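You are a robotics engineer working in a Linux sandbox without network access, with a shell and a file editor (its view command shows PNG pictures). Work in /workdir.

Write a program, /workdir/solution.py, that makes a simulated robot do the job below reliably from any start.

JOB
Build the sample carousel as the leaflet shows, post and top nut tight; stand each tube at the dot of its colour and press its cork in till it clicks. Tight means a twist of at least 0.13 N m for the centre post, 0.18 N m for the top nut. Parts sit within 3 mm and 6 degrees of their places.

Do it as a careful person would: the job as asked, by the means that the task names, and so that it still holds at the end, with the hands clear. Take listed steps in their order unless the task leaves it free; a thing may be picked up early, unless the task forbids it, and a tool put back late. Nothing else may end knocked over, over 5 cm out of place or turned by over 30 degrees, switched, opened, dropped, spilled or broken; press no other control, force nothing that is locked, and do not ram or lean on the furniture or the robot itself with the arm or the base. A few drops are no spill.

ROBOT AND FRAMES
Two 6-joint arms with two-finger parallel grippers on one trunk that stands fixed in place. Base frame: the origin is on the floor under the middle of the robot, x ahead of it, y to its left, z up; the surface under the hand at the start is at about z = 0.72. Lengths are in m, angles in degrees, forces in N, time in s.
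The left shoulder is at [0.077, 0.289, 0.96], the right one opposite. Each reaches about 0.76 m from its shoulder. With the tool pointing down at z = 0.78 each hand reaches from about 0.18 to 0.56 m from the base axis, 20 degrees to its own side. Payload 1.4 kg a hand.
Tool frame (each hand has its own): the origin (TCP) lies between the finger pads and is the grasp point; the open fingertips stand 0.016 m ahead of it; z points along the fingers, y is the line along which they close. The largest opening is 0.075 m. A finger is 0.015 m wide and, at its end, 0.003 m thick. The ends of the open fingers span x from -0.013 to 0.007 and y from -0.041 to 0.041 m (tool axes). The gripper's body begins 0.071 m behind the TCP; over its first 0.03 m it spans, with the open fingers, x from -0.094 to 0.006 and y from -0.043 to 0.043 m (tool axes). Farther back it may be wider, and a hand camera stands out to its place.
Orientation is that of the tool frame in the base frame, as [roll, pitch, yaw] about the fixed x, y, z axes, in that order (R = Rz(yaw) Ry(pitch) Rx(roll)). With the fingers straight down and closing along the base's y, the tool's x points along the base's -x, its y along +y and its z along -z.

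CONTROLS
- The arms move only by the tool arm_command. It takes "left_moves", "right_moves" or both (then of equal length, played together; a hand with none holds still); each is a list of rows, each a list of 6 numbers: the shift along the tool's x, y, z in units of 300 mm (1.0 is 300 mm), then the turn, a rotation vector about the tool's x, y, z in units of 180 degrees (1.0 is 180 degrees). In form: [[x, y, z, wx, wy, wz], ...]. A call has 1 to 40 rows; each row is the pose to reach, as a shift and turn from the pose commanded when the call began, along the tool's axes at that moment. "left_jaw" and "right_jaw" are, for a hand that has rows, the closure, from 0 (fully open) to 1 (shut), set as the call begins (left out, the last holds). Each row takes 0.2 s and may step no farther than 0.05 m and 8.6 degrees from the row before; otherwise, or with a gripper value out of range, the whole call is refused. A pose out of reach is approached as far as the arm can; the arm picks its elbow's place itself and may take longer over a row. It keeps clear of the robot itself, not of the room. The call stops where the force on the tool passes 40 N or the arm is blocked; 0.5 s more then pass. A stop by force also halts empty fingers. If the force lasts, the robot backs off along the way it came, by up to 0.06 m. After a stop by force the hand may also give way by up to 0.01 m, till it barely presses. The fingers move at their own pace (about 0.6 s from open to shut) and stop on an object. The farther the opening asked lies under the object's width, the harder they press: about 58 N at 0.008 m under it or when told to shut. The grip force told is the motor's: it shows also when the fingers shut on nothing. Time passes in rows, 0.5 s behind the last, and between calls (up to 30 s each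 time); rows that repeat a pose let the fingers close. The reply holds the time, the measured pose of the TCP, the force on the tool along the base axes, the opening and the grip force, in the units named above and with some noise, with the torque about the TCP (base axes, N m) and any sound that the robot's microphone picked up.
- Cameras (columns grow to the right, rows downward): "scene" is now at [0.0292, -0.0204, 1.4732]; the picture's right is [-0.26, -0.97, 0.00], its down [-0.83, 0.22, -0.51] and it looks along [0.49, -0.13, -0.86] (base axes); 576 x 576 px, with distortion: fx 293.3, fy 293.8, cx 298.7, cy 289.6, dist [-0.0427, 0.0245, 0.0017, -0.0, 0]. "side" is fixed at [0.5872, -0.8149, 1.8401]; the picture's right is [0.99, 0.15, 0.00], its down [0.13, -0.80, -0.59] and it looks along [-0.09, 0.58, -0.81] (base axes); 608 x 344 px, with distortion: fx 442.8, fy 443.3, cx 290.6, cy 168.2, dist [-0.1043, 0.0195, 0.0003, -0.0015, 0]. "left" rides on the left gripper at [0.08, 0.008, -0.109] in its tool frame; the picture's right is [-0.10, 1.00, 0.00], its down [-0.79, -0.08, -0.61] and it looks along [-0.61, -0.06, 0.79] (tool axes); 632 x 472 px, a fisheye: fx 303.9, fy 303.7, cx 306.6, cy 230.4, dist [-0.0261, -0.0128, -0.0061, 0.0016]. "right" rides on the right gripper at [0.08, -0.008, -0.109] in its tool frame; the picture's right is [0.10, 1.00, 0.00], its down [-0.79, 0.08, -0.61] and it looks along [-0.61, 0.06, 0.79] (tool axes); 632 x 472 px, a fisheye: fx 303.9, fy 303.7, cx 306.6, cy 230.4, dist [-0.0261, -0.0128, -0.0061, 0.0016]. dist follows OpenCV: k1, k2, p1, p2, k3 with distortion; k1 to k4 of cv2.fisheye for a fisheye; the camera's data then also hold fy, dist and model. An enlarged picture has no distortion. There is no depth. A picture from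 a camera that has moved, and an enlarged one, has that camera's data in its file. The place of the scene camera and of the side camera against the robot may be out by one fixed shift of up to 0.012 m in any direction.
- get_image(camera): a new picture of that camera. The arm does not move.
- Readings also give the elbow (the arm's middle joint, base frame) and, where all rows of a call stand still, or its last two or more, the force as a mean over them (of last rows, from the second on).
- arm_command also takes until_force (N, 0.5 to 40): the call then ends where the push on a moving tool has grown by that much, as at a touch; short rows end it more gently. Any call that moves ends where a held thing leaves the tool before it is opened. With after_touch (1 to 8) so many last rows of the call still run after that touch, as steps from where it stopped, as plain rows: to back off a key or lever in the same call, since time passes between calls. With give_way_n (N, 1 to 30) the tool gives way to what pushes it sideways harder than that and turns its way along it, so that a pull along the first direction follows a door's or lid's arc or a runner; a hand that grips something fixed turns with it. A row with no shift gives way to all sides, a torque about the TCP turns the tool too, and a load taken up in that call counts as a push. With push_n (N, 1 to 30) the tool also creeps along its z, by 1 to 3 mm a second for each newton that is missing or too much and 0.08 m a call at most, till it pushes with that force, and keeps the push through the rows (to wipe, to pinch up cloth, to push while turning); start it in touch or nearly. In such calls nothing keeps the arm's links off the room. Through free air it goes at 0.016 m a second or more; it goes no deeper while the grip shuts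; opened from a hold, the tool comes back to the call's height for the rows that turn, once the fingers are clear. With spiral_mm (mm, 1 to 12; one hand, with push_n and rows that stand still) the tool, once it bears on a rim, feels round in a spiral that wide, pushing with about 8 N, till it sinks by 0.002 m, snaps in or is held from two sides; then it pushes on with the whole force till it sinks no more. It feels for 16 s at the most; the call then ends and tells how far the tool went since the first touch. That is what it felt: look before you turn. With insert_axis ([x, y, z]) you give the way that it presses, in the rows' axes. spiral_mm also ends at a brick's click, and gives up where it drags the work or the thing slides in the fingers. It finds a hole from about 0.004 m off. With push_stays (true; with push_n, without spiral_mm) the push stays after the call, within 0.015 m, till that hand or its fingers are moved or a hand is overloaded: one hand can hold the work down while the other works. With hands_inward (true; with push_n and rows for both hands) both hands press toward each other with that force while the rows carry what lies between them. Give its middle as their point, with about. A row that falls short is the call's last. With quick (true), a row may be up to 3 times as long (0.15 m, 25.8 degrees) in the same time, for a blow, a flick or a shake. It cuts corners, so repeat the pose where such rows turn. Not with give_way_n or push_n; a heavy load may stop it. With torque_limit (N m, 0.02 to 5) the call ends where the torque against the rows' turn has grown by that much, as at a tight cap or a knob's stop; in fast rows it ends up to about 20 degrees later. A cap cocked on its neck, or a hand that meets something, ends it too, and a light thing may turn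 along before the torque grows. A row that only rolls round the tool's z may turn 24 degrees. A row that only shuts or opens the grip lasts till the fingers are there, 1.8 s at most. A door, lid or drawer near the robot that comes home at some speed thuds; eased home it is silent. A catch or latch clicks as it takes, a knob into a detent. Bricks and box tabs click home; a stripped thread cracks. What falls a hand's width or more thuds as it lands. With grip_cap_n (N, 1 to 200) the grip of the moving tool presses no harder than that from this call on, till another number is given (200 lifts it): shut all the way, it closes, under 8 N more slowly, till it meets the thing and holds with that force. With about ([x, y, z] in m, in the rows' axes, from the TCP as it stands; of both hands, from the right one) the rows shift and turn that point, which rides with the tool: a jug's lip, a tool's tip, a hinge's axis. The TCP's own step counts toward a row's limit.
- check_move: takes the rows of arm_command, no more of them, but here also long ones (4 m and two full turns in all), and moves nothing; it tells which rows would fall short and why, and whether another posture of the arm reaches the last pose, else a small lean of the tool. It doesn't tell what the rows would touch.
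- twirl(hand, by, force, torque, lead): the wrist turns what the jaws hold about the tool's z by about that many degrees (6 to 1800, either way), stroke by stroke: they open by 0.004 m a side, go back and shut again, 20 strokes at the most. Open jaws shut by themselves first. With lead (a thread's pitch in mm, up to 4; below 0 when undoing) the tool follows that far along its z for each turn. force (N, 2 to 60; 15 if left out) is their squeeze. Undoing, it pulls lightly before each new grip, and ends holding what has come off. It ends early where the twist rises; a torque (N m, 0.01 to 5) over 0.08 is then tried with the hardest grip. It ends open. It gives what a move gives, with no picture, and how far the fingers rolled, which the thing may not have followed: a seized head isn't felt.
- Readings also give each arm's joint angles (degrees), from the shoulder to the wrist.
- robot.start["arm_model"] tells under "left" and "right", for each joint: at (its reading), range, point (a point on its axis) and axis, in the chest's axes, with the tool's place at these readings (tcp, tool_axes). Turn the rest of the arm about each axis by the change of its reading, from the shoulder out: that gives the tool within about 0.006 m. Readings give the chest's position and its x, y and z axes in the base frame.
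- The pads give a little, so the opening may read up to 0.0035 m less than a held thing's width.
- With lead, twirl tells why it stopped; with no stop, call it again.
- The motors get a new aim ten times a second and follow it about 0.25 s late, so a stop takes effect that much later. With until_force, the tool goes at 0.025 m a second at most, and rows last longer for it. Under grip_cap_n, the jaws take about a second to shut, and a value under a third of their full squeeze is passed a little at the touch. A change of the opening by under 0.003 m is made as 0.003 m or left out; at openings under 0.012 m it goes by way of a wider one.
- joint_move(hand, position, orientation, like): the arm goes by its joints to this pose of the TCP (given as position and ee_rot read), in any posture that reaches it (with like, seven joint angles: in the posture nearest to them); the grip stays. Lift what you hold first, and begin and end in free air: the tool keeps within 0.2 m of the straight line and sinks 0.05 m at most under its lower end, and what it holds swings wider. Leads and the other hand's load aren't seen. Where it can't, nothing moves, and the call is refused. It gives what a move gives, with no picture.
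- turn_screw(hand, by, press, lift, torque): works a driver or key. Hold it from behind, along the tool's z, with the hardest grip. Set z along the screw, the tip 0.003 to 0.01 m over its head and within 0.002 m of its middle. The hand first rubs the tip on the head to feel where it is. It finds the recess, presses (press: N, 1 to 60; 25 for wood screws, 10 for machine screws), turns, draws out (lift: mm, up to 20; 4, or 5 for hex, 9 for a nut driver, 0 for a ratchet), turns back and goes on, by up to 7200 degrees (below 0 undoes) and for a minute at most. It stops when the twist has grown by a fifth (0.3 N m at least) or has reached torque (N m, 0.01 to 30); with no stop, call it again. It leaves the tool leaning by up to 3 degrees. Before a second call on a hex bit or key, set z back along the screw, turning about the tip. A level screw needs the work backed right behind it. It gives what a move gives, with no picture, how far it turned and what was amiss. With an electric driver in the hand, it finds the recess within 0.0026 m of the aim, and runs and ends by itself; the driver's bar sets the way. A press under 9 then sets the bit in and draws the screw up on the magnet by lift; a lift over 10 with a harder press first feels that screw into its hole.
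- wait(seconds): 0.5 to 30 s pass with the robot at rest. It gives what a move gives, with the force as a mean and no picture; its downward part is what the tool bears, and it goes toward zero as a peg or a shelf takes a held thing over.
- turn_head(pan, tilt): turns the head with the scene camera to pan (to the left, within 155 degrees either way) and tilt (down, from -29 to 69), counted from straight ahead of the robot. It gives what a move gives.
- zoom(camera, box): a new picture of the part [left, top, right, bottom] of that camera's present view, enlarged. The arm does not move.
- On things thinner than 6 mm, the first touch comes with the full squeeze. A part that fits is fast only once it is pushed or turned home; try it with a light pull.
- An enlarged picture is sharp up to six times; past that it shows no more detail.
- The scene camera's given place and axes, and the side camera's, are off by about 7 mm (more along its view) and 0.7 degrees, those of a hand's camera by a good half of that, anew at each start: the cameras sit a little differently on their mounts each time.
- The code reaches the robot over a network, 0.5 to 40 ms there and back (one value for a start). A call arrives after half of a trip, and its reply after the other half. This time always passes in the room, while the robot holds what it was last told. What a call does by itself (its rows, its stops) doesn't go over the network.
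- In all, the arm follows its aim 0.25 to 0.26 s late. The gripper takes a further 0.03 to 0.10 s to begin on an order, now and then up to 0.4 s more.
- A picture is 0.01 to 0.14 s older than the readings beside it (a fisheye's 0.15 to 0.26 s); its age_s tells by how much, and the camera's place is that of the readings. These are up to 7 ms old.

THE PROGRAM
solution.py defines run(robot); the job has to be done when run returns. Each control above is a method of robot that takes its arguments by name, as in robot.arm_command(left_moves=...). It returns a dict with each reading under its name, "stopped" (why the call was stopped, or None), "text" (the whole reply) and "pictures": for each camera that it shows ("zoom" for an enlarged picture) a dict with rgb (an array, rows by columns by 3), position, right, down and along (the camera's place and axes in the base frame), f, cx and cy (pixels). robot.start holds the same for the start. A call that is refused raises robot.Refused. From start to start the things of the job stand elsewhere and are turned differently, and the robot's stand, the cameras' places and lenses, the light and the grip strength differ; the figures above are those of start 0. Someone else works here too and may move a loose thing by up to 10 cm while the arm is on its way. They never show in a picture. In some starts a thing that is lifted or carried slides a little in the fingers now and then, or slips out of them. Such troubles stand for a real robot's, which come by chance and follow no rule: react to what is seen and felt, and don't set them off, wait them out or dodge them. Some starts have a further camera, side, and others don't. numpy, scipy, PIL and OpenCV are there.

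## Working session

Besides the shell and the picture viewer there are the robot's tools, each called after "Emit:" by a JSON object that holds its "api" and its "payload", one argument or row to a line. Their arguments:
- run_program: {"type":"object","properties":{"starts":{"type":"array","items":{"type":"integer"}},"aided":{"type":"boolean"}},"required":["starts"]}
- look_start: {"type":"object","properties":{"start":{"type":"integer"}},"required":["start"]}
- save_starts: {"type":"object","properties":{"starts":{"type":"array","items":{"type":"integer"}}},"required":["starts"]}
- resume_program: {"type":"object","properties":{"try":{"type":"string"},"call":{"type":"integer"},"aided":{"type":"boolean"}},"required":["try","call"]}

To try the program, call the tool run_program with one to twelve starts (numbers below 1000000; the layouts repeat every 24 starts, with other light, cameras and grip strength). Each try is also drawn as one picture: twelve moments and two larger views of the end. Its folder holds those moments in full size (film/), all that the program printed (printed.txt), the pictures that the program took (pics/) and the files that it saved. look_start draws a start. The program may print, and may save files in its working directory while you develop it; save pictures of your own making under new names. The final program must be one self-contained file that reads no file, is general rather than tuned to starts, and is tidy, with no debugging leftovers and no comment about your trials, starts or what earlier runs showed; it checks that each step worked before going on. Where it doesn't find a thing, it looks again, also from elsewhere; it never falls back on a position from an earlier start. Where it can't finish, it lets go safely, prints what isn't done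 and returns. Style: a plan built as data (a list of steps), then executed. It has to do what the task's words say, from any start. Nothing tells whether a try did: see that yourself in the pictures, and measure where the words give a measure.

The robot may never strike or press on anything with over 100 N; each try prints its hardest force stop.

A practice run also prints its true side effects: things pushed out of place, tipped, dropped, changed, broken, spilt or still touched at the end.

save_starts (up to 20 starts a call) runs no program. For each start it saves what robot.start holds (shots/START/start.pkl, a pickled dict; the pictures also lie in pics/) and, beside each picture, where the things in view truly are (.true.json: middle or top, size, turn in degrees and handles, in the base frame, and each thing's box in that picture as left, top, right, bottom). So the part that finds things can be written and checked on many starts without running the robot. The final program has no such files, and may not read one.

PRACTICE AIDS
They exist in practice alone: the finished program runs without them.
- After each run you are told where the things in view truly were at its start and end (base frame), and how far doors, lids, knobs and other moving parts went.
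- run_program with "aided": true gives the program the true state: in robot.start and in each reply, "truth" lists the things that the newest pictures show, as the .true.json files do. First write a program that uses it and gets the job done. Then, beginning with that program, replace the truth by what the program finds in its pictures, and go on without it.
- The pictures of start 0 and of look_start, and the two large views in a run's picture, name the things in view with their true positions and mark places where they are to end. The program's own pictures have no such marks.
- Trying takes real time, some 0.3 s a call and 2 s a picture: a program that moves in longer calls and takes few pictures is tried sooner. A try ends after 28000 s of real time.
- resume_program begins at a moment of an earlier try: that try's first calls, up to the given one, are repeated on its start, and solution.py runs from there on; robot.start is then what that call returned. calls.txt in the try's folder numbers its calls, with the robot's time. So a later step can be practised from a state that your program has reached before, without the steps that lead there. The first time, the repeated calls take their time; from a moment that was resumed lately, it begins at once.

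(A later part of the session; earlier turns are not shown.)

```bash
cd /workdir; cat src/25_shapes.py src/30_calibration.py
```

```text
# ---------------------------------------------------------------------------
# The parts, and fitting their outlines to pictures
# ---------------------------------------------------------------------------

TABLE = 0.72
BASE_TOP, DOT_CIRCLE, POCKET_CIRCLE = 0.02, 0.079, 0.052
HUES = {"green": 125, "yellow": 48, "red": 0, "purple": 275, "orange": 25, "blue": 220, "pink": 335}
COLOURS = list(HUES)


@dataclass(frozen=True)
class Shape:
    """A turned part: (radius, height) along its outside from the foot up, and flat rings (x, y, z, radius)."""

    profile: tuple
    rings: tuple = ()

    @property
    def height(self):
        return self.profile[-1][1]

    @property
    def radius(self):
        return max(r for r, _ in self.profile)

    def drums(self):
        """(radius, foot, top) of the cylinders that lie within the part."""
        return [(min(r0, r1), z0, z1) for (r0, z0), (r1, z1) in zip(self.profile, self.profile[1:]) if z1 > z0]

    def hull(self, pose, margin=0.0):
        r = self.radius + margin
        return carry(pose, np.r_[ring(r, -margin, 12), ring(r, self.height + margin, 12)])

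    def outline(self, eye, spacing=0.002):
        """Points on the edges as seen from eye, and the directions of these edges."""
        points, directions = [], []
        for x, y, z, r in [(0, 0, z, r) for r, z in self.profile] + list(self.rings):
            circle = ring(1.0, 0, int(np.clip(2 * np.pi * r / spacing, 12, 60)))
            points.append(r * circle + [x, y, z])
            directions.append(np.cross(UP, circle))
        for (r0, z0), (r1, z1) in zip(self.profile, self.profile[1:]):
            if z1 - z0 < 2 * spacing:
                continue
            cosine = (r0 + (r1 - r0) * (eye[2] - z0) / (z1 - z0)) / max(length(eye[:2]), 1e-6)
            steps = np.linspace(0, 1, int((z1 - z0) / spacing) + 2)[1:-1, None]
            for side in (-1, 1) if abs(cosine) < 1 else ():
                out = toward(heading(eye) + side * math.degrees(math.acos(cosine)))
                foot, top = r0 * out + z0 * UP, r1 * out + z1 * UP
                points.append(foot + steps * (top - foot))
                directions.append(np.tile(unit(top - foot), (len(steps), 1)))
        return np.concatenate(points), np.concatenate(directions)

    def hides(self, pose, points, eye, swell=-0.0002):
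        """Which points of the room the part, standing at pose, hides from eye."""
        start = carry(inverse(pose), points)
        way = carry(inverse(pose), eye) - start
        way[np.abs(way[:, 2]) < 1e-9, 2] = 1e-9
        nearest = -(start[:, :2] * way[:, :2]).sum(1) / ((way[:, :2] ** 2).sum(1) + 1e-12)
        hidden = np.zeros(len(start), bool)
        for radius, foot, top in self.drums():
            ends = np.sort((np.array([[foot + 1e-5], [top - 1e-5]]) - start[:, 2]) / way[:, 2], axis=0).clip(0, 1)
            closest = start[:, :2] + nearest.clip(*ends)[:, None] * way[:, :2]
            hidden |= (ends[1] > ends[0]) & (np.linalg.norm(closest, axis=1) < radius + swell)
        return hidden


def seven(circle, z, radius):
    return tuple((*point, radius) for point in ring(circle, z, 7))


BASE = Shape(((0.09, 0), (0.09, BASE_TOP)), seven(DOT_CIRCLE, BASE_TOP, 0.0085) + seven(POCKET_CIRCLE, BASE_TOP, 0.01325))
POST = Shape(((0.011, 0), (0.011, 0.052), (0.003, 0.052), (0.003, 0.077)))
DISC = Shape(((0.072, 0), (0.072, 0.004), (0.01, 0.004), (0.01, 0.018)), seven(POCKET_CIRCLE, 0.004, 0.0135))
NUT = Shape(((0.011, 0), (0.011, 0.012), (0.015, 0.014), (0.015, 0.032), (0.012, 0.034)))
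TUBE = Shape(((0.0125, 0), (0.0125, 0.025), (0.0125, 0.058), (0.0125, 0.095)))
CORK = Shape(((0.0105, 0), (0.0105, 0.012), (0.015, 0.012), (0.015, 0.026)))

FINGER_LENGTH = np.array([-110, -52, -36, -20, -9, 0, 8, 14, 16]) / 1000
FINGER_BACK = np.array([-94, -94, -50, -30.7, -23.4, -17.6, -10.4, -4.9, -3]) / 1000
FINGER_THICKNESS = np.array([26, 26, 17.9, 11.1, 7.1, 5.8, 4.2, 3.2, 2.8]) / 1000
FINGER_FRONT, BODY_FRONT = 0.005, -0.056


@dataclass
class Fingers:
    """The fingers' outline in the tool's frame, as the hand's own camera sees it."""

    opening: float

    def outline(self, eye):
        outer = np.c_[np.full(6, FINGER_FRONT), FINGER_THICKNESS[2:-1], FINGER_LENGTH[2:-1]]
        inner = np.c_[FINGER_BACK[3:-1], np.zeros(5), FINGER_LENGTH[3:-1]]
        tip = np.array([[FINGER_FRONT, 0.0022, 0.015], [FINGER_FRONT, 0.0003, 0.015]])
        lines = [(line + [0, self.opening / 2, 0]) * [1, side, 1] for line in (outer, inner, tip) for side in (-1, 1)]
        pieces = [piece for line in lines for piece in zip(line, line[1:])]
        return (np.concatenate([np.linspace(a, b, 8)[1:-1] for a, b in pieces]),
                np.repeat([unit(b - a) for a, b in pieces], 6, axis=0))

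    def hides(self, pose, points, eye):
        return np.zeros(len(points), bool)


def gripper_hides(view, points, margin=0.002):
    """Which points of the room lie behind the fingers or the body of the hand that took the view."""
    eye = (inverse(view.tool) @ view.camera)[:3, 3]
    rays = unit(carry(inverse(view.tool), points) - eye)
    depths = np.arange(0.07, 0.19, 0.003)
    x, y, z = (eye + rays[:, None] * depths[:, None]).T
    before = depths[:, None] < np.linalg.norm(points - view.camera[:3, 3], axis=1) - margin
    aside = np.abs(y) - view.opening / 2
    finger = (aside > -margin / 2) & (aside < np.interp(z, FINGER_LENGTH, FINGER_THICKNESS) + margin)
    within = (x < FINGER_FRONT + margin) & (x > np.interp(z, FINGER_LENGTH, FINGER_BACK) - margin)
    return (before & within & (z < FINGER_LENGTH[-1] + margin) & (finger | (z < BODY_FRONT))).any(0)


def doubled(normals):
    x, y = normals[..., 0], normals[..., 1]
    return np.stack([x * x - y * y, 2 * x * y], -1)


def seen_outline(shape, pose, view, others=()):
    """The outline points that the view shows: in the part's frame, as pixels, and their normals there."""
    eye = view.camera[:3, 3]
    local, directions = shape.outline(carry(inverse(pose), eye))
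    points = carry(pose, local)
    pixels = view.project(points)
    along = view.project(carry(pose, local + 1e-4 * directions)) - pixels
    keep = view.shows(pixels, 4) & ~shape.hides(pose, points, eye)
    for other in others:
        keep &= ~other.shape.hides(other.pose, points, eye, 0.0008)
    if view.tool is not None:
        keep &= ~gripper_hides(view, points)
    return local[keep], pixels[keep], unit(along[keep, ::-1] * [1, -1])


def pixels_per_metre(view, point):
    return view.focal[0] / length(point - view.camera[:3, 3])


def search(shape, pose, views, radius, others=()):
    """The pose, shifted level by up to radius, at which the outline meets the most edges; and how well it does."""
    step = max(0.0008, radius / 25)
    shifts = np.mgrid[-radius:radius + 1e-6:step, -radius:radius + 1e-6:step, 0:1].reshape(3, -1).T
    total, count = -0.05 * np.linalg.norm(shifts, axis=1) / radius, 0.2
    for view in views:
        local, _, normals = seen_outline(shape, pose, view, others)
        if len(local) >= 15:
            edges = view.edges(max(1, round(0.6 * step * pixels_per_metre(view, pose[:3, 3]))))
            moved = view.project(carry(pose, local) + shifts[:, None])
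            total, count = total + (sample(edges, moved) * doubled(normals)).sum(2).mean(1), count + 1
    return shifted(pose, shifts[total.argmax()]), total.max() / count


def nearest_edges(image, pixels, normals, reach):
    """How far along each normal the best edge within reach lies, and how steep it is."""
    steps = np.arange(-reach - 1.5, reach + 1.6, 0.5)
    profiles = sample(image, pixels[:, None] + steps[:, None] * normals[:, None])
    slopes = np.linalg.norm(profiles[:, 2:] - profiles[:, :-2], axis=2)
    before, at, after = slopes[:, :-2], slopes[:, 1:-1], slopes[:, 2:]
    crests = np.sqrt(at) * (at >= np.maximum(before, after)) * np.exp(-(steps[2:-2] / reach) ** 2)
    best = np.arange(len(pixels)), crests.argmax(1)
    fine = (before[best] - after[best]) / np.minimum(2 * (before[best] - 2 * at[best] + after[best]), -1e-6)
    return steps[2:-2][best[1]] + 0.5 * fine.clip(-1, 1), at[best] * (crests[best] > 0)


def fit(shape, pose, views, doubt, others=(), reaches=(0.002, 0.0012, 0.0007, 0.0005)):
    """Moves the pose until the outline lies on the views' edges; also tells the share of it that does.

    doubt is how far off the pose may be, as three shifts and three turns in the part's own axes.
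    """
    images = [view.smooth(max(1.0, 0.00025 * pixels_per_metre(view, pose[:3, 3]))) for view in views]
    first, share = pose, 0.0
    for reach in np.repeat(reaches, 2):
        stiffness = np.diag(1 / np.square(doubt))
        pull = stiffness @ twist_of(inverse(pose) @ first)
        hits = []
        for view, image in zip(views, images):
            local, pixels, normals = seen_outline(shape, pose, view, others)
            if len(local) < 15:
                continue
            scale = pixels_per_metre(view, pose[:3, 3])
            offsets, steepness = nearest_edges(image, pixels, normals, max(reach * scale, 1.5))
            effect = np.stack([((view.project(carry(pose @ nudge(e), local)) - pixels) * normals).sum(1)
                               for e in 1e-5 * np.eye(6)], 1) / 1e-5
            clear = np.clip(steepness - 1, 0, 2) / 2
            weights = clear / (1 + (2.5 * offsets / (reach * scale)) ** 2) * 30 / len(local) / (0.0002 * scale) ** 2
            stiffness += effect.T @ (effect * weights[:, None])
            pull += effect.T @ (offsets * weights)
            hits.extend(clear * (np.abs(offsets) < max(0.0004 * scale, 0.8)))
        pose = pose @ nudge(np.linalg.solve(stiffness, pull))
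        share = float(np.mean(hits)) if hits else 0.0
    return pose, share


# ---------------------------------------------------------------------------
# Calibration: the base's dots show where each hand's camera truly is
# ---------------------------------------------------------------------------

class Plan:
    """A level grid over the table, onto which pictures are laid."""

    def __init__(self, low, high, cell):
        self.low, self.cell = np.array(low, float), cell
        self.xy = np.moveaxis(np.mgrid[low[0]:high[0]:cell, low[1]:high[1]:cell], 0, -1)

    def points(self, z):
        return np.dstack([self.xy, np.full(self.xy.shape[:2], z)])

    def picture(self, view, z):
        """The view as if all that it shows lay at height z, and the cells that it covers."""
        pixels = view.project(self.points(z)).astype(np.float32)
        return sample(view.smooth(0.6), pixels), view.shows(pixels, 3)

    def place(self, cell, z):
        return np.r_[self.low + np.multiply(cell, self.cell), z]


def dot_candidates(view, z):
    """Places and hues of the coloured spots of about a dot's size."""
    plan = Plan((0.1, -0.5), (0.85, 0.5), 0.0015)
    image, covered = plan.picture(view, z)
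    inner, outer = (cv2.GaussianBlur(image, (0, 0), size / plan.cell) for size in (0.004, 0.008))
    contrast = (inner - outer).max(2) / (outer.mean(2) + 20)
    hue, saturation = hue_saturation(inner)
    cells = peaks(contrast * covered * (saturation > 0.15), 7, 0.05)[:150]
    return np.array([plan.place(cell, z) for cell in cells]).reshape(-1, 3), hue[tuple(cells.T)]


def spot_base(view):
    """A rough pose of the base from its ring of coloured dots, or None."""
    spots, hues = dot_candidates(view, TABLE + BASE_TOP)
    dots = ring(DOT_CIRCLE, BASE_TOP, 7)
    places, pattern = spots[:, 0] + 1j * spots[:, 1], dots[:, 0] + 1j * dots[:, 1]
    off_hue = np.abs(wrap(hues - np.array(list(HUES.values()))[:, None]))
    best_score, best = 3.2, None
    for (k, i), (m, j) in itertools.combinations(np.argwhere(off_hue < 22), 2):
        if (m - k) % 7 not in (2, 3, 4, 5):
            continue
        scale = (places[j] - places[i]) / (pattern[m] - pattern[k])
        if abs(abs(scale) - 1) < 0.15:
            expected = places[i] + scale * (pattern - pattern[k])
            match = 1 - (np.abs(expected[:, None] - places) / 0.014) ** 2 - (off_hue / 35) ** 2
            if match.max(1).clip(0).sum() > best_score:
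                best_score, best = match.max(1).clip(0).sum(), match
    if best is None or (best.max(1) > 0).sum() < 5:
        return None
    found = best.max(1) > 0
    rays = carry(inverse(view.camera), spots[best.argmax(1)[found]])
    _, turns, shifts, _ = cv2.solvePnPGeneric(dots[found], rays[:, :2] / rays[:, 2:], np.eye(3), None,
                                              flags=cv2.SOLVEPNP_IPPE)
    poses = [view.camera @ frame(rotation(turn.ravel()), shift.ravel()) for turn, shift in zip(turns, shifts)]
    return max(poses, key=lambda pose: pose[2, 2])


def sight_base(view):
    """The base's pose in the camera's frame, or None."""
    pose = spot_base(view)
    if pose is None:
        return None
    pose, share = fit(BASE, pose, [view], [0.05] * 3 + [0.3] * 3, reaches=(0.004, 0.003, 0.002, 0.001, 0.0005))
    return inverse(view.camera) @ pose if share > 0.55 else None


class Calibration:
    """Small twists of all links of both arms, estimated together with the base's pose."""

    NOISE = np.repeat([0.0007, math.radians(0.1)], 3)
    LINK_DOUBT = np.r_[np.c_[np.full((6, 3), 0.002), np.radians(0.15 + 1.85 * JOINT_AXES)].ravel(),
                       [0.004] * 3, [math.radians(0.5)] * 3]
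    DOUBT = np.r_[LINK_DOUBT, LINK_DOUBT, 0.1, 0.1, 1e-4, 1e-4, 1e-4, 0.5]

    def __init__(self, hands, base):
        self.hands, self.sightings = hands, []
        self.guess = frame(about(UP, heading(base[:3, 0])), [base[0, 3], base[1, 3], TABLE])
        self.state = np.zeros(len(self.DOUBT))
        self.covariance = np.diag(self.DOUBT ** 2)

    @property
    def base(self):
        return self.guess @ nudge(self.state[-6:])

    def effect(self, hand, read):
        """How the unknowns shift the base as seen from a read pose, in units of the noise; and the camera's pose."""
        links = hand.links(hand.joints(read), hand.errors)
        first = self.hands.index(hand) * hand.errors.size
        rows = np.zeros((6, len(self.state)))
        rows[:, first:first + hand.errors.size] = np.hstack([adjoint(inverse(self.base) @ T) for T in links])
        rows[:, -6:] = -np.eye(6)
        return rows / self.NOISE[:, None], links[-1] @ hand.mount

    def news(self, hand, read):
        """How much a look from a read pose would tell."""
        rows = self.effect(hand, read)[0]
        return np.linalg.slogdet(np.eye(6) + rows @ self.covariance @ rows.T)[1]

    def add(self, hand, read, sighting):
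        self.sightings.append((hand, read, sighting))
        for _ in range(4):
            stiffness, pull, misses = np.diag(self.DOUBT ** -2.0), -self.state / self.DOUBT ** 2, []
            for viewer, viewpoint, seen in self.sightings:
                rows, camera = self.effect(viewer, viewpoint)
                miss = twist_of(inverse(camera @ seen) @ self.base) / self.NOISE
                stiffness += rows.T @ rows
                pull += rows.T @ miss
                misses.append(length(miss))
            self.covariance = np.linalg.inv(stiffness)
            self.state += self.covariance @ pull
            for viewer, errors in zip(self.hands, self.state[:-6].reshape(2, 7, 6)):
                viewer.errors = errors.copy()
        return misses


def locate_fingers(hand, views):
    """Finds where the camera sits on the hand: in the mean of several views only the fingers stay sharp."""
    mean = copy.copy(hand.lens)
    mean.rgb = (255 * np.mean([np.sqrt(view.rgb / 255) for view in views], axis=0)).astype(np.uint8)
    mean.camera, mean.edge_fields = hand.mount, {}
    fingers = Fingers(views[0].opening)
    fits = [fit(fingers, search(fingers, frame(p=z * UP), [mean], 0.014)[0], [mean], [0.004] * 3 + [0.006] * 3)
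            for z in (-0.006, 0, 0.006)]
    pose, share = max(fits, key=lambda result: result[1])
    if share < 0.5:
        raise Trouble(f"the {hand.side} camera does not show the fingers")
    hand.eye = inverse(pose) @ hand.mount
```

```bash
cd /workdir; cat src/40_world.py src/45_survey.py src/50_looking.py
```

```text
# ---------------------------------------------------------------------------
# What stands where, and ways for the hands that touch none of it
# ---------------------------------------------------------------------------

SHOULDER_PLATE = np.array([[-0.11, -0.45, 0.77], [0.15, 0.45, 0.87]])
GRAZE = 0.004  # heights are known so well that this much room above things is counted in addition


@dataclass(eq=False)
class Thing:
    name: str
    shape: Shape
    pose: np.ndarray
    placed: bool = False

    @property
    def place(self):
        return self.pose[:3, 3]

    @property
    def upright(self):
        return self.pose[2, 2] > 0.9

    def balls(self, pose):
        """Spheres (x, y, z, radius) that stand for the part when it is carried or lies."""
        radius, height = self.shape.radius, self.shape.height
        if radius > height:
            return np.c_[carry(pose, ring(radius - 0.003, 0.003, 20)), np.full(20, 0.003)]
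        heights = np.linspace(radius, max(radius, height - radius), 5)
        return np.c_[carry(pose, heights[:, None] * UP), np.full(5, radius)]

    def posts(self):
        """Upright cylinders (x, y, radius, top) that enclose the part where it is."""
        if self.upright:
            return [(*self.place[:2], radius, self.place[2] + top) for radius, _, top in self.shape.drums()]
        return [(x, y, radius + 0.001, z + radius) for x, y, z, radius in self.balls(self.pose)]


def gripper_balls(opening):
    """Spheres (x, y, z, radius) in the tool's frame that stand for fingers, body, wrist and camera."""
    balls = [(x, y, -0.085, 0.02) for x in (-0.012, -0.044, -0.076) for y in (-0.028, 0, 0.028)]
    balls += [(x, y, -0.072, 0.016) for x in (-0.012, -0.044, -0.076) for y in (-0.072, -0.05, 0.05, 0.072)]
    balls += [(-0.044, 0, -0.125, 0.038), (0.087, 0, -0.116, 0.02), (0.055, 0, -0.118, 0.01), (0.03, 0, -0.118, 0.01)]
    for z in (0.0145, 0.007, -0.001, -0.011, -0.024, -0.04, -0.06):
        radius = np.interp(z, FINGER_LENGTH, FINGER_THICKNESS) / 2
        for x in np.linspace(FINGER_FRONT - radius, np.interp(z, FINGER_LENGTH, FINGER_BACK) + radius, 4):
            balls += [(x, side * (opening / 2 + radius), z, radius) for side in (-1, 1)]
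    return np.array(balls)


def arm_balls(hand, joints):
    elbow, wrist, side, roll = (T[:3, 3] for T in hand.links(joints, hand.errors)[2:6])
    return np.c_[np.r_[np.linspace(elbow, wrist, 5)[2:], [side, roll]], np.full(5, 0.042)]


def route(hand, A, B):
    """Poses from A to B, swinging round the shoulder, eased at both ends; without A."""
    def coordinates(T):
        bearing = hand.bearing(T[:3, 3])
        R = about(UP, -bearing) @ T[:3, :3] @ tool_axes(0, 0)
        return np.r_[bearing, length((T[:3, 3] - hand.root)[:2]), T[2, 3],
                     Rotation.from_matrix(R).as_euler("ZYX", degrees=True)]

    def between(share):
        bearing, radius, z, *angles = a + share * (b - a)
        R = about(UP, bearing) @ Rotation.from_euler("ZYX", angles, degrees=True).as_matrix() @ tool_axes(0, 0)
        return frame(R, np.r_[(hand.root + radius * toward(bearing))[:2], z])

    a, b = coordinates(A), coordinates(B)
    shares = np.linspace(0, 1, 9)
    coarse = [between(share) for share in shares]
    swings = np.abs(np.diff([hand.joints(pose) for pose in coarse], axis=0)).max(1).clip(0, 30)
    rows = np.cumsum([0] + [max(*np.divide(gap(P, Q), (0.04, 7.5)), swing / 10, 1e-3)
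                            for P, Q, swing in zip(coarse, coarse[1:], swings)])
    pace = np.r_[0.5, np.ones(math.ceil(rows[-1]) - 1), 0.5]
    return [between(share) for share in np.interp(np.cumsum(pace) / pace.sum(), rows / rows[-1], shares)]


class World:
    """The things on the table and the two hands."""

    def __init__(self, hands):
        self.hands = hands
        self.things = {}
        self.clutter = np.zeros((0, 4))
        self.floor = TABLE + 0.16
        self.directions = ring(1.0, 0, 36)[:, :2]
        self.own_extent = np.max([self.directions @ hand.root[:2] for hand in hands], axis=0) + 0.08
        self.parts_extent = 0.6 * self.directions[:, 0] + 0.28 * np.abs(self.directions[:, 1])

    def resting(self, *ignore):
        held = [hand.load for hand in self.hands]
        return [thing for thing in self.things.values() if thing not in ignore and thing not in held]

    def fence(self):
        """Takes the parts' outline as the limit beyond which unknown things may stand."""
        self.floor = TABLE
        posts = np.array([post for thing in self.things.values() for post in thing.posts()])
        self.parts_extent = (posts[:, :2] @ self.directions.T + posts[:, 2:3]).max(0)

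    def room(self, balls, ignore=()):
        """Each sphere's distance from the table, the things on it, the fence and the robot's plate."""
        centres, radii = balls[:, :3], balls[:, 3]
        posts = np.array([post for thing in self.resting(*ignore) for post in thing.posts()] + list(self.clutter))
        leeway = np.interp(centres[:, 2] - TABLE, [0.03, 0.06, 0.3, 0.34], [0.03, 0.055, 0.055, 0.09])
        limits = np.maximum(self.parts_extent + leeway[:, None], self.own_extent)
        distances = [centres[:, 2] - self.floor + GRAZE,
                     (limits - centres[:, :2] @ self.directions.T).min(1),
                     np.linalg.norm(centres - centres.clip(*SHOULDER_PLATE), axis=1) - 0.005]
        if len(posts):
            aside = np.linalg.norm(centres[:, None, :2] - posts[:, :2], axis=2) - posts[:, 2]
            above = centres[:, 2:] - posts[:, 3] + GRAZE
            distances.append((np.hypot(aside.clip(0), above.clip(0)) + np.maximum(aside, above).clip(None, 0)).min(1))
        return np.min(distances, axis=0) - radii

    def clearance(self, hand, poses, opening, ignore=(), with_load=False):
        """The least room that the arm has at any of the poses; negative if one is out of reach."""
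        gripper, balls = gripper_balls(opening), []
        for pose in poses:
            joints = hand.joints(hand.to_read(pose))
            if hand.slack(joints) < 3:
                return -1.0
            balls += [np.c_[carry(pose, gripper[:, :3]), gripper[:, 3]], arm_balls(hand, joints)]
            if with_load and hand.load:
                balls.append(hand.load.balls(pose @ hand.load_pose))
        balls = np.concatenate(balls)
        other = self.other(hand)
        gripper = gripper_balls(other.opening)
        others = np.r_[np.c_[carry(other.pose, gripper[:, :3]), gripper[:, 3]], arm_balls(other, other.joints(other.read))]
        apart = np.linalg.norm(balls[:, None, :3] - others[:, :3], axis=2) - balls[:, 3:] - others[:, 3]
        return float(min(self.room(balls, ignore).min(), apart.min() - 0.02))

    def other(self, hand):
        return self.hands[self.hands[0] is hand]

    def way(self, hand, goal, opening):
        """The lowest of several ways to the goal that is about as clear as its ends, or None."""
        start = hand.pose
        ends = self.clearance(hand, [start, goal], opening, with_load=True)
        best, best_room = None, min(0.002, ends - 0.002)
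        heights = np.arange(min(start[2, 3], goal[2, 3]), max(start[2, 3], goal[2, 3], 0.96) + 0.03, 0.03)
        for height, pull in itertools.chain(itertools.product(heights, [0.0]), itertools.product(heights, [0.05])):
            lifted = [shifted(T, max(0.0, height - T[2, 3]) * UP - pull * toward(hand.bearing(T[:3, 3])))
                      for T in (start, goal)]
            stops = [start] + lifted + [goal]
            poses = [T for A, B in zip(stops, stops[1:]) if max(gap(A, B)) > 1e-4 for T in route(hand, A, B)] or [goal]
            room = self.clearance(hand, poses, opening, with_load=True)
            if room > best_room and room > -1:
                best, best_room = poses, room
                if room > min(0.015, ends - 0.001):
                    break
        return best

    def travel(self, hand, goal, opening=None):
        for _ in range(3):
            poses = self.way(hand, goal, hand.opening if opening is None else opening)
            if poses is None:
                raise Trouble(f"no free way for the {hand.side} hand")
            stopped = hand.play([hand.to_read(pose) for pose in poses], opening)
            if stopped:
                raise Trouble(f"the {hand.side} hand was stopped on its way: {stopped}")
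            hand.come_to_rest()
            distance, angle = gap(hand.pose, goal)
            if distance < 0.012 and angle < 4:
                return
        raise Trouble(f"the {hand.side} hand does not get where it should")

    def park(self, hand):
        goal = frame(tool_axes(-15 * hand.sign, 0), [0.22, hand.sign * 0.26, 0.98])
        if gap(hand.pose, goal)[0] > 0.03:
            self.travel(hand, goal)

    def call_up(self, hand):
        """Makes room for a hand."""
        self.park(self.other(hand))


def viewpoint(hand, target, axes, distance, off_axis=12.0):
    """The tool's pose from which its camera sees the target at a distance, off_axis degrees from the fingers' way."""
    sight = axes @ about([0, 1, 0], -off_axis) @ UP
    return frame(axes, target - distance * sight - axes @ hand.eye[:3, 3])


# ---------------------------------------------------------------------------
# Finding the loose parts by colour and outline in several views
# ---------------------------------------------------------------------------

@dataclass(frozen=True)
class Kind:
    """How a part looks. tint: logs of its brightness, red over green and yellow over blue, against the table's."""

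    shape: Shape
    tint: tuple
    core: tuple  # radius, foot and top of the region that shows this tint
    count: int = 1
    spread: float = 0.04

    def core_points(self):
        radius, foot, top = self.core
        return np.concatenate([ring(radius, z, 8) for z in np.linspace(foot, top, 3)])

    def likeness(self, tints):
        strength = length(self.tint[1:])
        a, b = unit(self.tint[1:])
        scales = np.array([[1 / 0.5, 0, 0], np.r_[0, a, b] / (self.spread + 0.3 * strength),
                           np.r_[0, -b, a] / (self.spread + 0.08 * strength)], np.float32)
        return np.exp(-0.5 * (((tints - np.float32(self.tint)) @ scales.T) ** 2).sum(-1))


LABELS = {"green": (-0.85, -0.38, 0.29), "yellow": (-0.3, 0.19, 1.05), "red": (-0.85, 0.9, 0.45),
          "purple": (-0.3, 0.33, -0.42), "orange": (-0.5, 0.58, 1.15), "blue": (-0.65, -0.38, -0.72),
          "pink": (-0.05, 0.43, 0.03)}
KINDS = {"disc": Kind(DISC, (0.19, 0.18, 0.34), (0.03, 0.002, 0.004)),
         **{f"{colour} tube": Kind(TUBE, tint, (0.008, 0.033, 0.052)) for colour, tint in LABELS.items()},
         "post": Kind(POST, (0.0, 0.19, 0.75), (0.007, 0.008, 0.044)),
         "nut": Kind(NUT, (-0.6, 0.27, 0.24), (0.009, 0.016, 0.03)),
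         "cork": Kind(CORK, (-0.05, 0.27, 0.45), (0.01, 0.016, 0.024), 7)}
BARE_TABLE = Kind(None, (0, 0.01, 0.02), None, spread=0.1)


def resting_poses(shape, place, fallen):
    """The ways in which a part may stand or, if fallen, lie with its middle over a place."""
    foot = np.r_[place[:2], TABLE]
    if shape is DISC:
        return [frame(about(UP, yaw), foot) for yaw in np.arange(0, 360 / 7, 360 / 7 / 12)]
    poses = [frame(p=foot)]
    if fallen or shape is POST:
        for yaw in range(0, 360, 10):
            R = about(UP, yaw) @ about([0, 1, 0], 90)
            poses.append(frame(R, foot + shape.radius * UP - R[:, 2] * shape.height / 3))
    return poses


def doubt_at_rest(shape, pose):
    """How far a part that rests on the table or in the rack may be from its supposed pose."""
    if pose[2, 2] > 0.9:
        return [0.01, 0.01, 0.002 if shape is TUBE else 0.001, 0.003, 0.003, 0.1 if shape.rings else 1e-6]
    return [0.001, 0.01, 0.01, 0.2, 0.003, 1e-6]


class Survey:
    """Wide views of the table from several places."""

    def __init__(self, views, base):
        self.plan = Plan(base[:2, 3] - [0.36, 0.5], base[:2, 3] + [0.45, 0.56], 0.003)
        for view in views:
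            self.mask(view)
        cells = self.plan.points(TABLE)
        distance = np.linalg.norm(cells - base[:3, 3], axis=2)
        bare = (distance > 0.105) & (distance < 0.17) & ((cells - base[:3, 3]) @ base[:3, 3] < -0.02)
        for _ in range(2):
            self.views, self.tints = [], []
            for view in views:
                self.add(view, cells[bare][::3])
            bare = (self.likeness(BARE_TABLE, cells) > 0.45) & (distance < 0.4)

    @staticmethod
    def mask(view):
        """Marks the gripper and the dark corners of the lens as blind."""
        pixels = np.moveaxis(np.mgrid[2:view.size[0]:4, 2:view.size[1]:4], 0, -1)
        off_centre = np.linalg.norm(pixels - view.centre, axis=2) > 0.97 * view.focal[0]
        covered = gripper_hides(view, carry(view.camera, view.rays(pixels.reshape(-1, 2))), 0.003)
        view.blind = cv2.resize((off_centre | covered.reshape(off_centre.shape)).T.astype(np.float32), tuple(view.size))

    def add(self, view, bare_points):
        """Takes in a view, its colours measured against those of the bare table."""
        pixels = view.project(bare_points)
        pixels = pixels[view.shows(pixels, 3)]
        if len(pixels) >= 50:
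            logs = np.log(view.smooth(0.8) + 8)
            red, green, blue = np.moveaxis(logs - np.median(sample(logs, pixels), axis=0), 2, 0)
            self.tints.append(np.dstack([(red + green + blue) / 3, red - green, (red + green) / 2 - blue]))
            self.views.append(view)

    def likenesses(self, kind, points):
        """Per view, how much the points look like a kind of part, and whether it shows them."""
        pixels = [view.project(points).astype(np.float32) for view in self.views]
        shown = np.array([view.shows(at, 2) for view, at in zip(self.views, pixels)])
        return np.array([kind.likeness(sample(tints, at)) for tints, at in zip(self.tints, pixels)]) * shown, shown

    def likeness(self, kind, points):
        likenesses, shown = self.likenesses(kind, points)
        return likenesses.sum(0) / (shown.sum(0) + 0.7)

    def candidates(self, kind, height, others):
        likeness = self.likeness(kind, self.plan.points(TABLE + height)).astype(np.float32)
        for x, y, radius, _ in (post for other in others for post in other.posts()):
            likeness[np.linalg.norm(self.plan.xy - [x, y], axis=2) < radius + 0.002] = 0
        inner, outer = (cv2.GaussianBlur(likeness, (0, 0), size * kind.shape.radius / self.plan.cell)
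                        for size in (0.5, 1.5))
        cells = peaks(inner - 0.8 * outer, 6, 0.02)[:4 + 2 * kind.count]
        return [self.plan.place(cell, TABLE) for cell in cells]

    def judge(self, kind, place, fallen, others):
        """A mark for a part near a place, and its best pose there."""
        nearest = sorted(self.views, key=lambda view: (not view.shows(view.project(place), 20),
                                                       length(view.camera[:3, 3] - place)))[:4]
        results = [search(kind.shape, pose, nearest, 0.007 if kind.shape.height < 0.05 else 0.009, others)
                   for pose in resting_poses(kind.shape, place, fallen)]
        pose = max(results, key=lambda result: result[1])[0]
        pose = fit(kind.shape, pose, nearest, doubt_at_rest(kind.shape, pose), others, (0.003, 0.0015))[0]
        edges = search(kind.shape, pose, nearest, 0.0008, others)[1]
        return edges * math.sqrt(self.likeness(kind, carry(pose, kind.core_points())).mean()), pose

    def find(self, kind, others, fallen=False):
        """Marks and poses of what may be parts of a kind, best first and apart from one another."""
        height = kind.shape.radius if kind.shape is POST else np.mean(kind.core[1:])
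        places = self.candidates(kind, height, others)
        found = []
        for mark, pose in sorted((self.judge(kind, place, fallen, others) for place in places), key=lambda r: -r[0]):
            if all(length(pose[:2, 3] - other[:2, 3]) > 1.6 * kind.shape.radius for _, other in found):
                found.append((mark, pose))
        return found

    def clutter(self, things):
        """Upright cylinders (x, y, radius, top) over what else stands between the parts, such as the rack."""
        likenesses, shown = self.likenesses(BARE_TABLE, self.plan.points(TABLE))
        taken = (likenesses.max(0) < 0.1) & (shown.sum(0) >= 2)
        distances = [np.linalg.norm(self.plan.xy - thing.place[:2], axis=2) for thing in things]
        taken &= np.min(distances, axis=0) < 0.14
        for x, y, radius, _ in (post for thing in things if thing.shape is not TUBE for post in thing.posts()):
            taken[np.linalg.norm(self.plan.xy - [x, y], axis=2) < radius + 0.006] = False
        cells = cv2.erode(taken.astype(np.uint8), np.ones((7, 7), np.uint8))[::3, ::3] > 0
        places = self.plan.xy[::3, ::3][cells]
        return np.c_[places, np.full(len(places), 0.014), np.full(len(places), TABLE + 0.032)]


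# ---------------------------------------------------------------------------
# Getting to know the table
# ---------------------------------------------------------------------------

# x, y (to the hand's own side), z, azimuth (likewise) and lean of the tool for the wide views
LOOKOUTS = ((0.30, 0.26, 1.0, 0, -4), (0.36, 0.26, 1.04, 0, 18), (0.42, 0.21, 1.04, -30, 10),
            (0.42, 0.11, 1.05, 10, 22), (0.32, 0.08, 1.0, 0, 0))


def lookouts(hand):
    return [frame(tool_axes(azimuth * hand.sign, lean), [x, y * hand.sign, z]) for x, y, z, azimuth, lean in LOOKOUTS]


def find_base(world):
    for hand in world.hands:
        pose = spot_base(hand.look())
        if pose is not None:
            return pose
    for hand in world.hands:
        world.call_up(hand)
        for lookout in lookouts(hand):
            world.travel(hand, shifted(lookout, [-0.03, 0, 0]))
            pose = spot_base(hand.look())
            if pose is not None:
                return pose
    raise Trouble("the carousel's base is not to be seen")


def telling_viewpoint(world, hand, calibration):
    """The free viewpoint of the base that would improve the arm's calibration most."""
    target, options = calibration.base[:3, 3] + BASE_TOP * UP, []
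    for turn, lean, roll, distance in itertools.product(range(-60, 61, 20), range(0, 51, 10), (-50, 0, 50),
                                                        (0.27, 0.32, 0.38)):
        pose = viewpoint(hand, target, tool_axes(hand.bearing(target) + turn, lean, roll), distance, 14)
        if length(pose[:2, 3]) < length(target[:2]) - 0.03 and pose[2, 3] > world.floor + 0.03:
            read = hand.to_read(pose)
            if hand.slack(hand.joints(read)) > 9:
                options.append((calibration.news(hand, read), pose))
    for _, pose in sorted(options, key=lambda option: -option[0]):
        if world.clearance(hand, [pose], FULL_OPENING) > 0.005 and world.way(hand, pose, FULL_OPENING):
            return pose
    raise Trouble(f"the {hand.side} hand finds no place from which to look at the base")


def calibrate(world):
    """Calibrates both arms on the base and takes the wide views."""
    calibration, views = Calibration(world.hands, find_base(world)), []

    def sight(hand, margin):
        view = hand.look(BASE.hull(calibration.base, margin))
        sighting = sight_base(view)
        if sighting is not None:
            calibration.add(hand, view.read, sighting)
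        return sighting is not None

    for hand in world.hands:
        world.call_up(hand)
        seen = 0
        for attempt in range(12):
            world.travel(hand, telling_viewpoint(world, hand, calibration), FULL_OPENING)
            seen += sight(hand, 0.005 if seen > 1 else 0.02 + 0.005 * attempt)
            if seen == 7:
                break
        else:
            raise Trouble(f"the {hand.side} camera does not see the base well")
        own = []
        for lookout in lookouts(hand):
            world.travel(hand, lookout)
            own.append(hand.look())
            if own[-1].shows(own[-1].project(ring(DOT_CIRCLE, BASE_TOP, 7, calibration.base[:3, 3]))).all():
                sight(hand, 0.005)
        locate_fingers(hand, own)
        views += [(hand, view) for view in own]
    for hand, view in views:
        hand.locate(view)
    world.things["base"] = Thing("base", BASE, calibration.base, placed=True)
    return [view for _, view in views]


def recognise(world, hand, thing, radius=0.012):
    """Looks for a resting thing near its supposed place and, if it is there, notes its exact pose."""
    others = world.resting(thing)
    view = hand.look(thing.shape.hull(thing.pose, radius))
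    pose = search(thing.shape, thing.pose, [view], radius, others)[0]
    pose, share = fit(thing.shape, pose, [view], doubt_at_rest(thing.shape, pose), others)
    if share > 0.45:
        thing.pose = pose
    return share > 0.45


def go_and_see(world, thing, turns=(0, -30, 30)):
    """Takes a hand to where it has a good view of a thing."""
    target = carry(thing.pose, UP * thing.shape.height / 2)
    for hand in sorted(world.hands, key=lambda hand: length(hand.root - target)):
        for lean, turn, distance in itertools.product((15, 0, 30, 45, -15), turns, (0.28, 0.34, 0.4)):
            pose = viewpoint(hand, target, tool_axes(hand.bearing(target) + turn, lean), distance, 18)
            if hand.slack(hand.joints(hand.to_read(pose))) > 6:
                world.call_up(hand)
                if world.clearance(hand, [pose], FULL_OPENING) > 0.01 and world.way(hand, pose, FULL_OPENING):
                    world.travel(hand, pose, FULL_OPENING)
                    return hand
    raise Trouble(f"no hand gets a view of the {thing.name}")
```

```bash
cd /workdir; cat dev/harness.py dev/collect.py dev/devtools.py dev/data.py dev/fake.py build.py; cat runs/010_start15/dev.log | cut -c1-150 | tail -n 70
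```

```text
import pickle, time, sys, traceback
sys.path.insert(0,'/workdir/dev')
from devtools import *
class Spy:
    def __init__(s,robot,n=0): s._r=robot; s.n=n; s.start=robot.start; s.Refused=robot.Refused; s.last=robot.start
    def __getattr__(s,k):
        f=getattr(s._r,k)
        def g(**kw):
            r=f(**kw); s.n+=1
            if 'time_s' in r and 'left_position' in r: s.last=r
            if r.get('stopped') or r.get('sound') or r.get('sounds'): say('  [%d %s] stopped=%s sound=%s'%(s.n,k,r.get('stopped'),r.get('sound') or r.get('sounds')))
            return r
        return g
def say(*a): print(*a,file=LOG)
SPY=None; VIEWS=[]
_look=Hand.look
def look(self,points=None):
    v=_look(self,points); v.call=SPY.n; VIEWS.append(v); del VIEWS[:-60]; return v
Hand.look=look
def overlay(v,shape,pose,others,name):
    im=v.rgb[...,::-1].copy()
    for u in seen_outline(shape,pose,v,others)[1]: cv2.circle(im,tuple((u*16).round().astype(int).tolist()),16,(0,255,0),-1,cv2.LINE_AA,4)
    os.makedirs('ov',exist_ok=True); cv2.imwrite(f'ov/{name}.jpg',im)
_fit=fit
def fit(shape,pose,views,doubt,others=(),*a,**k):
    p,share=_fit(shape,pose,views,doubt,others,*a,**k)
    if SPY and len(views)==1 and hasattr(views[0],'call') and isinstance(shape,Shape):
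        nm=[k for k,v in globals().items() if isinstance(v,Shape) and v==shape and k.isupper()]; nm=nm[0] if nm else 'X'
        overlay(views[0],shape,p,others,'%04d_%s'%(views[0].call,nm))
        say('  [%d] fit %s share %.2f at %s tilt %s'%(views[0].call,nm,share,p[:3,3].round(4),(p[:2,2]*57.3).round(1)))
    return p,share
def save(world,tag,extra=None):
    rob=[h.robot for h in world.hands]
    for h in world.hands: h.robot=None
    st=dict(n=SPY.n,hands=[{k:v for k,v in h.__dict__.items()} for h in world.hands],world={k:v for k,v in world.__dict__.items() if k!='hands'},extra=extra,t=SPY.last['time_s'])
    os.makedirs('st',exist_ok=True); dump(st,'st/%04d_%s.pkl'%(SPY.n,tag.replace(' ','_')))
    for h,r in zip(world.hands,rob): h.robot=r
    say('== %s: call %d, t %.0f, real %.0f, cpu %.0f'%(tag,SPY.n,SPY.last['time_s'],time.time()-T0,time.process_time()))
def begin(robot):
    global SPY,T0
    T0=time.time()
    if robot.start.get('time_s',1)==0:
        SPY=Spy(robot); return World([Hand(SPY,s) for s in ('left','right')]),None
    st=load(open('/workdir/dev/resume.txt').read().strip(),globals()); SPY=Spy(robot,st['n'])
    hands=[]
    for d in st['hands']:
        h=object.__new__(Hand); h.__dict__.update(d); h.robot=SPY; hands.append(h)
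    W=World(hands); W.__dict__.update(st['world'])
    for t in W.things.values():
        for S in (BASE,POST,DISC,NUT,TUBE,CORK):
            if t.name.split()[0]==[k.lower() for k,v in globals().items() if v is S and k.isupper()][0] or (S is TUBE and t.name.endswith('tube')): t.shape=S
    return W,st['extra']
_add=Calibration.add
def add(self,hand,read,s):
    global CAL; CAL=self
    pred=twist_of(inverse(self.base)@self.effect(hand,read)[1]@s)*np.repeat([1e3,57.3],3)
    m=_add(self,hand,read,s); say(hand.side,hand.joints(read).round(),'pred',pred.round(1),'miss %.1f'%max(m)); return m
Calibration.add=add
def run(robot):
    W,_=begin(robot); log=dict(start=dict(robot.start),views=[])
    try:
        views=calibrate(W); log['views']=[('survey',v) for v in views]; log['base']=CAL.base; log['sight']=[(a.side,b,c) for a,b,c in CAL.sightings]
        S=Survey(views,CAL.base)
        for name,k in KINDS.items():
            F=S.find(k,W.resting()); say(name,[round(m,2) for m,p in F[:k.count+1]])
            for i,(m,p) in enumerate(F[:k.count]):
                n=name+(f' {i+1}' if k.count>1 else ''); W.things[n]=Thing(n,k.shape,p)
        W.clutter=S.clutter(W.resting()); W.fence(); save(W,'survey')
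        todo=[t for t in W.resting() if t.name!='base']; todo.sort(key=lambda t:t.place[1]); bad=[]
        for t in todo:
            for turns in [(0,-30,30)]+([(45,30),(-45,-30)] if t.name in ('nut','post','cork 1','pink tube','disc') else []):
                try: h=go_and_see(W,t,turns)
                except Trouble as e: say(e); continue
                if not recognise(W,h,t): bad.append(t.name)
                log['views'].append((t.name,VIEWS[-1]))
        log['things']=W.things
        for h in W.hands: W.park(h)
        save(W,'seen'); print('bad',bad)
    except Exception: traceback.print_exc(file=LOG); print('EXC')
    dump(log,'log.pkl')
import pickle, sys, os, cv2, numpy as np, json, glob
np.set_printoptions(precision=4,suppress=True,linewidth=160)
class _Log:
    def write(s,t):
        with open('dev.log','a') as f: f.write(t)
    def flush(s): pass
LOG=_Log()
class _P(pickle.Pickler):
    def persistent_id(s,o):
        if isinstance(o,np.ndarray) and o.dtype==np.uint8 and o.ndim==3: return ('png',cv2.imencode('.png',o)[1].tobytes())
        if type(o).__name__ in ('View','Thing','Shape','Plan'): return ('obj',type(o).__name__,id(o),{k:v for k,v in o.__dict__.items() if k not in ('edge_fields','tints')})
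        return None
def dump(o,path):
    with open(path,'wb') as f: _P(f).dump(o)
def load(path,ns=None):
    if ns is None:
        import lib; ns=lib.__dict__
    memo={}
    class U(pickle.Unpickler):
        def persistent_load(s,p):
            if p[0]=='png': return cv2.imdecode(np.frombuffer(p[1],np.uint8),1)
            if p[2] not in memo:
                o=object.__new__(ns[p[1]]); o.__dict__.update(p[3]); p[1]=='View' and setattr(o,'edge_fields',{}); memo[p[2]]=o
            return memo[p[2]]
    with open(path,'rb') as f: return U(f).load()
def true_things(s):
    th={}
    for f in glob.glob(f'/workdir/shots/{s%24}/pics/*.true.json'):
        for t in json.load(open(f))['things']: th[(t['name'],tuple(t['centre']))]=t
    return list(th.values())
from devtools import *; from lib import *
import functools
def survey(s):
    f=sorted(glob.glob(f'/workdir/runs/*_start{s}/log.pkl'))[-1]
    b=load(f)
    class R: start=b['start']
    H=[Hand(R,k) for k in ('left','right')]
    cal=Calibration(H,b['base'])
    for side,read,seen in b['sight']:
        h=H[side=='right']
        if h.joints(read)[2]>40 or '008_' not in f: m=cal.add(h,read,seen)
    for h in H: locate_fingers(h,[v for t,v in b['views'] if t=='survey' and v.source==h.side])
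    for t,v in b['views']: H[v.source=='right'].locate(v)
    T=true_things(s); tb=[t for t in T if t['name']=='carousel base'][0]
    M=cal.base@inverse(frame(about(UP,tb['yaw']-90),[*tb['centre'][:2],.72]))
    for t in T: t['at']=carry(M,t['centre']); t['foot']=np.r_[t['at'][:2],t['foot_top_z'][0]]; t['dyaw']=heading(M[:3,0])
    return H,cal,b['views'],T
"""dry run: perfect arm, no pictures"""
import pickle,numpy as np
from scipy.spatial.transform import Rotation as Rot
class Fake:
    class Refused(Exception): pass
    def __init__(s,n):
        s.start=pickle.load(open(f'/workdir/shots/{n}/start.pkl','rb')); s.r=dict(s.start); s.rows=0
    def arm_command(s,**k):
        for h in ('left','right'):
            rows=k.get(h+'_moves')
            if not rows: continue
            rows=np.array(rows); assert len(rows)<=40; s.rows+=len(rows)
            pr=np.zeros(6)
            for r in rows:
                d=np.linalg.norm(r[:3]-pr[:3])*.3; a=np.degrees((Rot.from_rotvec(pr[3:]*np.pi).inv()*Rot.from_rotvec(r[3:]*np.pi)).magnitude()); pr=r
                assert d<=.05 and a<=8.6,(d,a)
            R=Rot.from_euler('xyz',s.r[h+'_ee_rot'],degrees=True)
            s.r=dict(s.r); s.r[h+'_position']=list(np.array(s.r[h+'_position'])+R.apply(rows[-1,:3]*.3)); s.r[h+'_ee_rot']=list((R*Rot.from_rotvec(rows[-1,3:]*np.pi)).as_euler('xyz',degrees=True))
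            if h+'_jaw' in k: s.r[h+'_width']=.075*(1-k[h+'_jaw'])
        s.r['stopped']=None
        return s.r
"""python3 build.py [devfile] : concatenates src/*.py into lib (dev/lib.py) and solution.py (+ dev tail)"""
import glob,sys
src=''.join(open(f).read() for f in sorted(glob.glob('/workdir/src/*.py')))
open('/workdir/dev/lib.py','w').write(src)
if len(sys.argv)>1:
    if sys.argv[1]=='final': open('/workdir/solution.py','w').write(src)
    else: open('/workdir/solution.py','w').write(src+''.join('\n\n'+open(f).read() for f in sys.argv[1:]))
  [36] fit BASE share 0.91 at [ 0.5056 -0.0529  0.719 ] tilt [ 0.2 -0.1]
left [ 14.  25.  57.  83.  87. -15.] pred [ 0.8  2.6 -1.  -0.1 -0.2 -0.2] miss 6.9
  [40] fit BASE share 0.85 at [ 0.5066 -0.0515  0.7185] tilt [ 0.1 -0.1]
left [ 30.  27.  53.  79. 103.  37.] pred [ 0.1 -0.3 -1.5 -0.1 -0.1 -0.1] miss 6.8
  [44] fit BASE share 0.89 at [ 0.5052 -0.0549  0.7214] tilt [0.3 0.3]
left [36. 24. 69. 82. 90. 36.] pred [ 1.7  3.3  1.4  0.3 -0.3 -0.2] miss 6.7
  [49] fit BASE share 0.87 at [ 0.5303 -0.0401  0.7188] tilt [-0.8 -2.5]
right [ 34.  45.  52.  73.  91. -45.] pred [-24.1  -9.1  -1.2  -2.5   0.8  -2.1] miss 6.7
  [52] fit BASE share 0.87 at [ 0.5099 -0.0429  0.7137] tilt [ 1.1 -0.3]
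right [ 42.  -2. 125.  21. 109.  78.] pred [ 1.  -0.4 -6.3 -0.4 -1.1 -0.2] miss 6.7
  [55] fit BASE share 0.85 at [ 0.5168 -0.0379  0.7194] tilt [-0.1  0.2]
right [ 15.  -4. 130.  17.  68. -74.] pred [-0.8  1.1 -0.6  0.2  0.1 -0.2] miss 6.7
  [58] fit BASE share 0.85 at [ 0.5154 -0.0381  0.7183] tilt [0.2 0.3]
right [  1.  22.  94.  45.  53. -10.] pred [ 0.3  1.  -1.7  0.3 -0.2 -0.2] miss 6.7
  [61] fit BASE share 0.87 at [ 0.5164 -0.0387  0.7209] tilt [ 0.1 -0.2]
right [ 56.  46.  54.  77. 128.  90.] pred [-0.9  1.2  0.9 -0.2 -0.1 -0. ] miss 6.7
  [64] fit BASE share 0.87 at [ 0.5152 -0.0402  0.7203] tilt [-0.  -0.1]
right [ 50.   4. 121.  22. 115. -13.] pred [-0.2  2.1  0.3 -0.1  0.  -0.2] miss 6.7
  [67] fit BASE share 0.84 at [ 0.5168 -0.0372  0.7194] tilt [-0.1  0. ]
right [16. 39. 51. 75. 73.  2.] pred [-1.1 -0.1 -0.6  0.   0.1 -0.1] miss 6.7
  [71] fit BASE share 0.84 at [ 0.5114 -0.0386  0.7154] tilt [0.6 0.2]
right [ 6.  7. 95. 82. 88. 10.] pred [ 4.6  1.7 -4.6  0.2 -0.6 -0. ] miss 6.7
  [75] fit BASE share 0.85 at [ 0.5158 -0.04    0.7192] tilt [0.1 0.4]
right [ 6.  1. 91. 69. 91. 10.] pred [-1.5  0.3 -0.8  0.4 -0.1  0.1] miss 6.7
  [79] fit BASE share 0.91 at [ 0.5148 -0.0387  0.7195] tilt [0.1 0.1]
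right [ 13.  25.  60.  83.  86. -13.] pred [-0.3 -1.  -0.5  0.  -0.1  0.1] miss 6.7
  [83] fit BASE share 0.86 at [ 0.516  -0.04    0.7196] tilt [0.  0.2]
right [ 28.  26.  56.  79. 102.  39.] pred [-1.3  0.7 -0.4  0.2 -0.  -0.1] miss 6.7
  [87] fit BASE share 0.90 at [ 0.5131 -0.0368  0.7211] tilt [ 0.3 -0.1]
right [34. 24. 72. 83. 89. 38.] pred [ 1.6 -2.5  1.1 -0.2 -0.3  0.1] miss 6.7
disc [np.float64(0.75), np.float64(0.06)]
green tube [np.float64(0.14), np.float64(0.02)]
yellow tube [np.float64(0.4), np.float64(0.24)]
red tube [np.float64(0.25), np.float64(0.14)]
purple tube [np.float64(0.16), np.float64(0.02)]
orange tube [np.float64(0.4), np.float64(0.15)]
blue tube [np.float64(0.22)]
pink tube [np.float64(0.28), np.float64(0.07)]
post [np.float64(0.52), np.float64(0.09)]
nut [np.float64(0.58), np.float64(0.19)]
cork [np.float64(0.64), np.float64(0.64), np.float64(0.63), np.float64(0.59), np.float64(0.57), np.float64(0.56), np.float64(0.55), np.float64(0.24)]
== survey: call 87, t 102, real 157, cpu 32
  [90] fit DISC share 0.80 at [ 0.5116 -0.3582  0.7209] tilt [-0.1  0.2]
  [93] fit DISC share 0.82 at [ 0.5115 -0.3594  0.7211] tilt [-0.1  0.3]
  [96] fit DISC share 0.77 at [ 0.5115 -0.3575  0.7212] tilt [-0.   0.3]
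  [99] fit CORK share 0.76 at [ 0.3759 -0.2893  0.7194] tilt [ 0.2 -0.2]
  [102] fit NUT share 0.49 at [ 0.4961 -0.2057  0.719 ] tilt [-0.3 -0.1]
  [105] fit NUT share 0.48 at [ 0.4963 -0.2077  0.718 ] tilt [-0.3 -0.1]
  [108] fit NUT share 0.53 at [ 0.497  -0.2066  0.7185] tilt [-0.3 -0. ]
  [111] fit POST share 0.97 at [ 0.5594 -0.1985  0.7172] tilt [-1.   0.1]
  [114] fit POST share 0.94 at [ 0.5593 -0.1977  0.7166] tilt [-0.6 -0.3]
  [117] fit POST share 0.85 at [ 0.5587 -0.1972  0.7165] tilt [-0.4  0.1]
  [120] fit CORK share 0.80 at [ 0.3557 -0.1767  0.7176] tilt [ 0.2 -0.2]
  [123] fit CORK share 0.79 at [ 0.3438 -0.1225  0.7176] tilt [ 0.3 -0.2]
  [126] fit CORK share 0.83 at [ 0.3434 -0.1238  0.719 ] tilt [ 0.3 -0.2]
  [129] fit CORK share 0.77 at [ 0.343  -0.1233  0.7194] tilt [ 0.2 -0.2]
  [132] fit CORK share 0.83 at [ 0.3716 -0.0429  0.7196] tilt [ 0.2 -0.3]
  [137] fit CORK share 0.77 at [0.3818 0.0483 0.7196] tilt [-0.1 -0.1]
  [141] fit TUBE share 0.78 at [0.561  0.1157 0.7235] tilt [-0.3  0.1]
  [144] fit TUBE share 0.88 at [0.394  0.1211 0.7215] tilt [-0.3  0.2]
  [147] fit TUBE share 0.59 at [0.505  0.1459 0.7252] tilt [ 0.4 -0.1]
  [150] fit TUBE share 0.61 at [0.5035 0.1435 0.7269] tilt [ 0.5 -0.1]
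  [153] fit TUBE share 0.64 at [0.5052 0.1462 0.7281] tilt [ 0.4 -0.2]
  [156] fit TUBE share 0.55 at [0.5642 0.1654 0.7234] tilt [0.2 0.1]
  [159] fit CORK share 0.78 at [0.431  0.1821 0.7173] tilt [-0.1 -0.2]
  [162] fit TUBE share 0.69 at [0.5672 0.2166 0.7222] tilt [-0.1 -0.1]
  [165] fit CORK share 0.78 at [0.4273 0.2459 0.7186] tilt [0.2 0.1]
  [168] fit TUBE share 0.85 at [0.5026 0.3354 0.7204] tilt [-1.1 -0.4]
  [171] fit TUBE share 0.83 at [0.5302 0.3904 0.7204] tilt [-0.6 -0.5]
== seen: call 173, t 223, real 273, cpu 37
```

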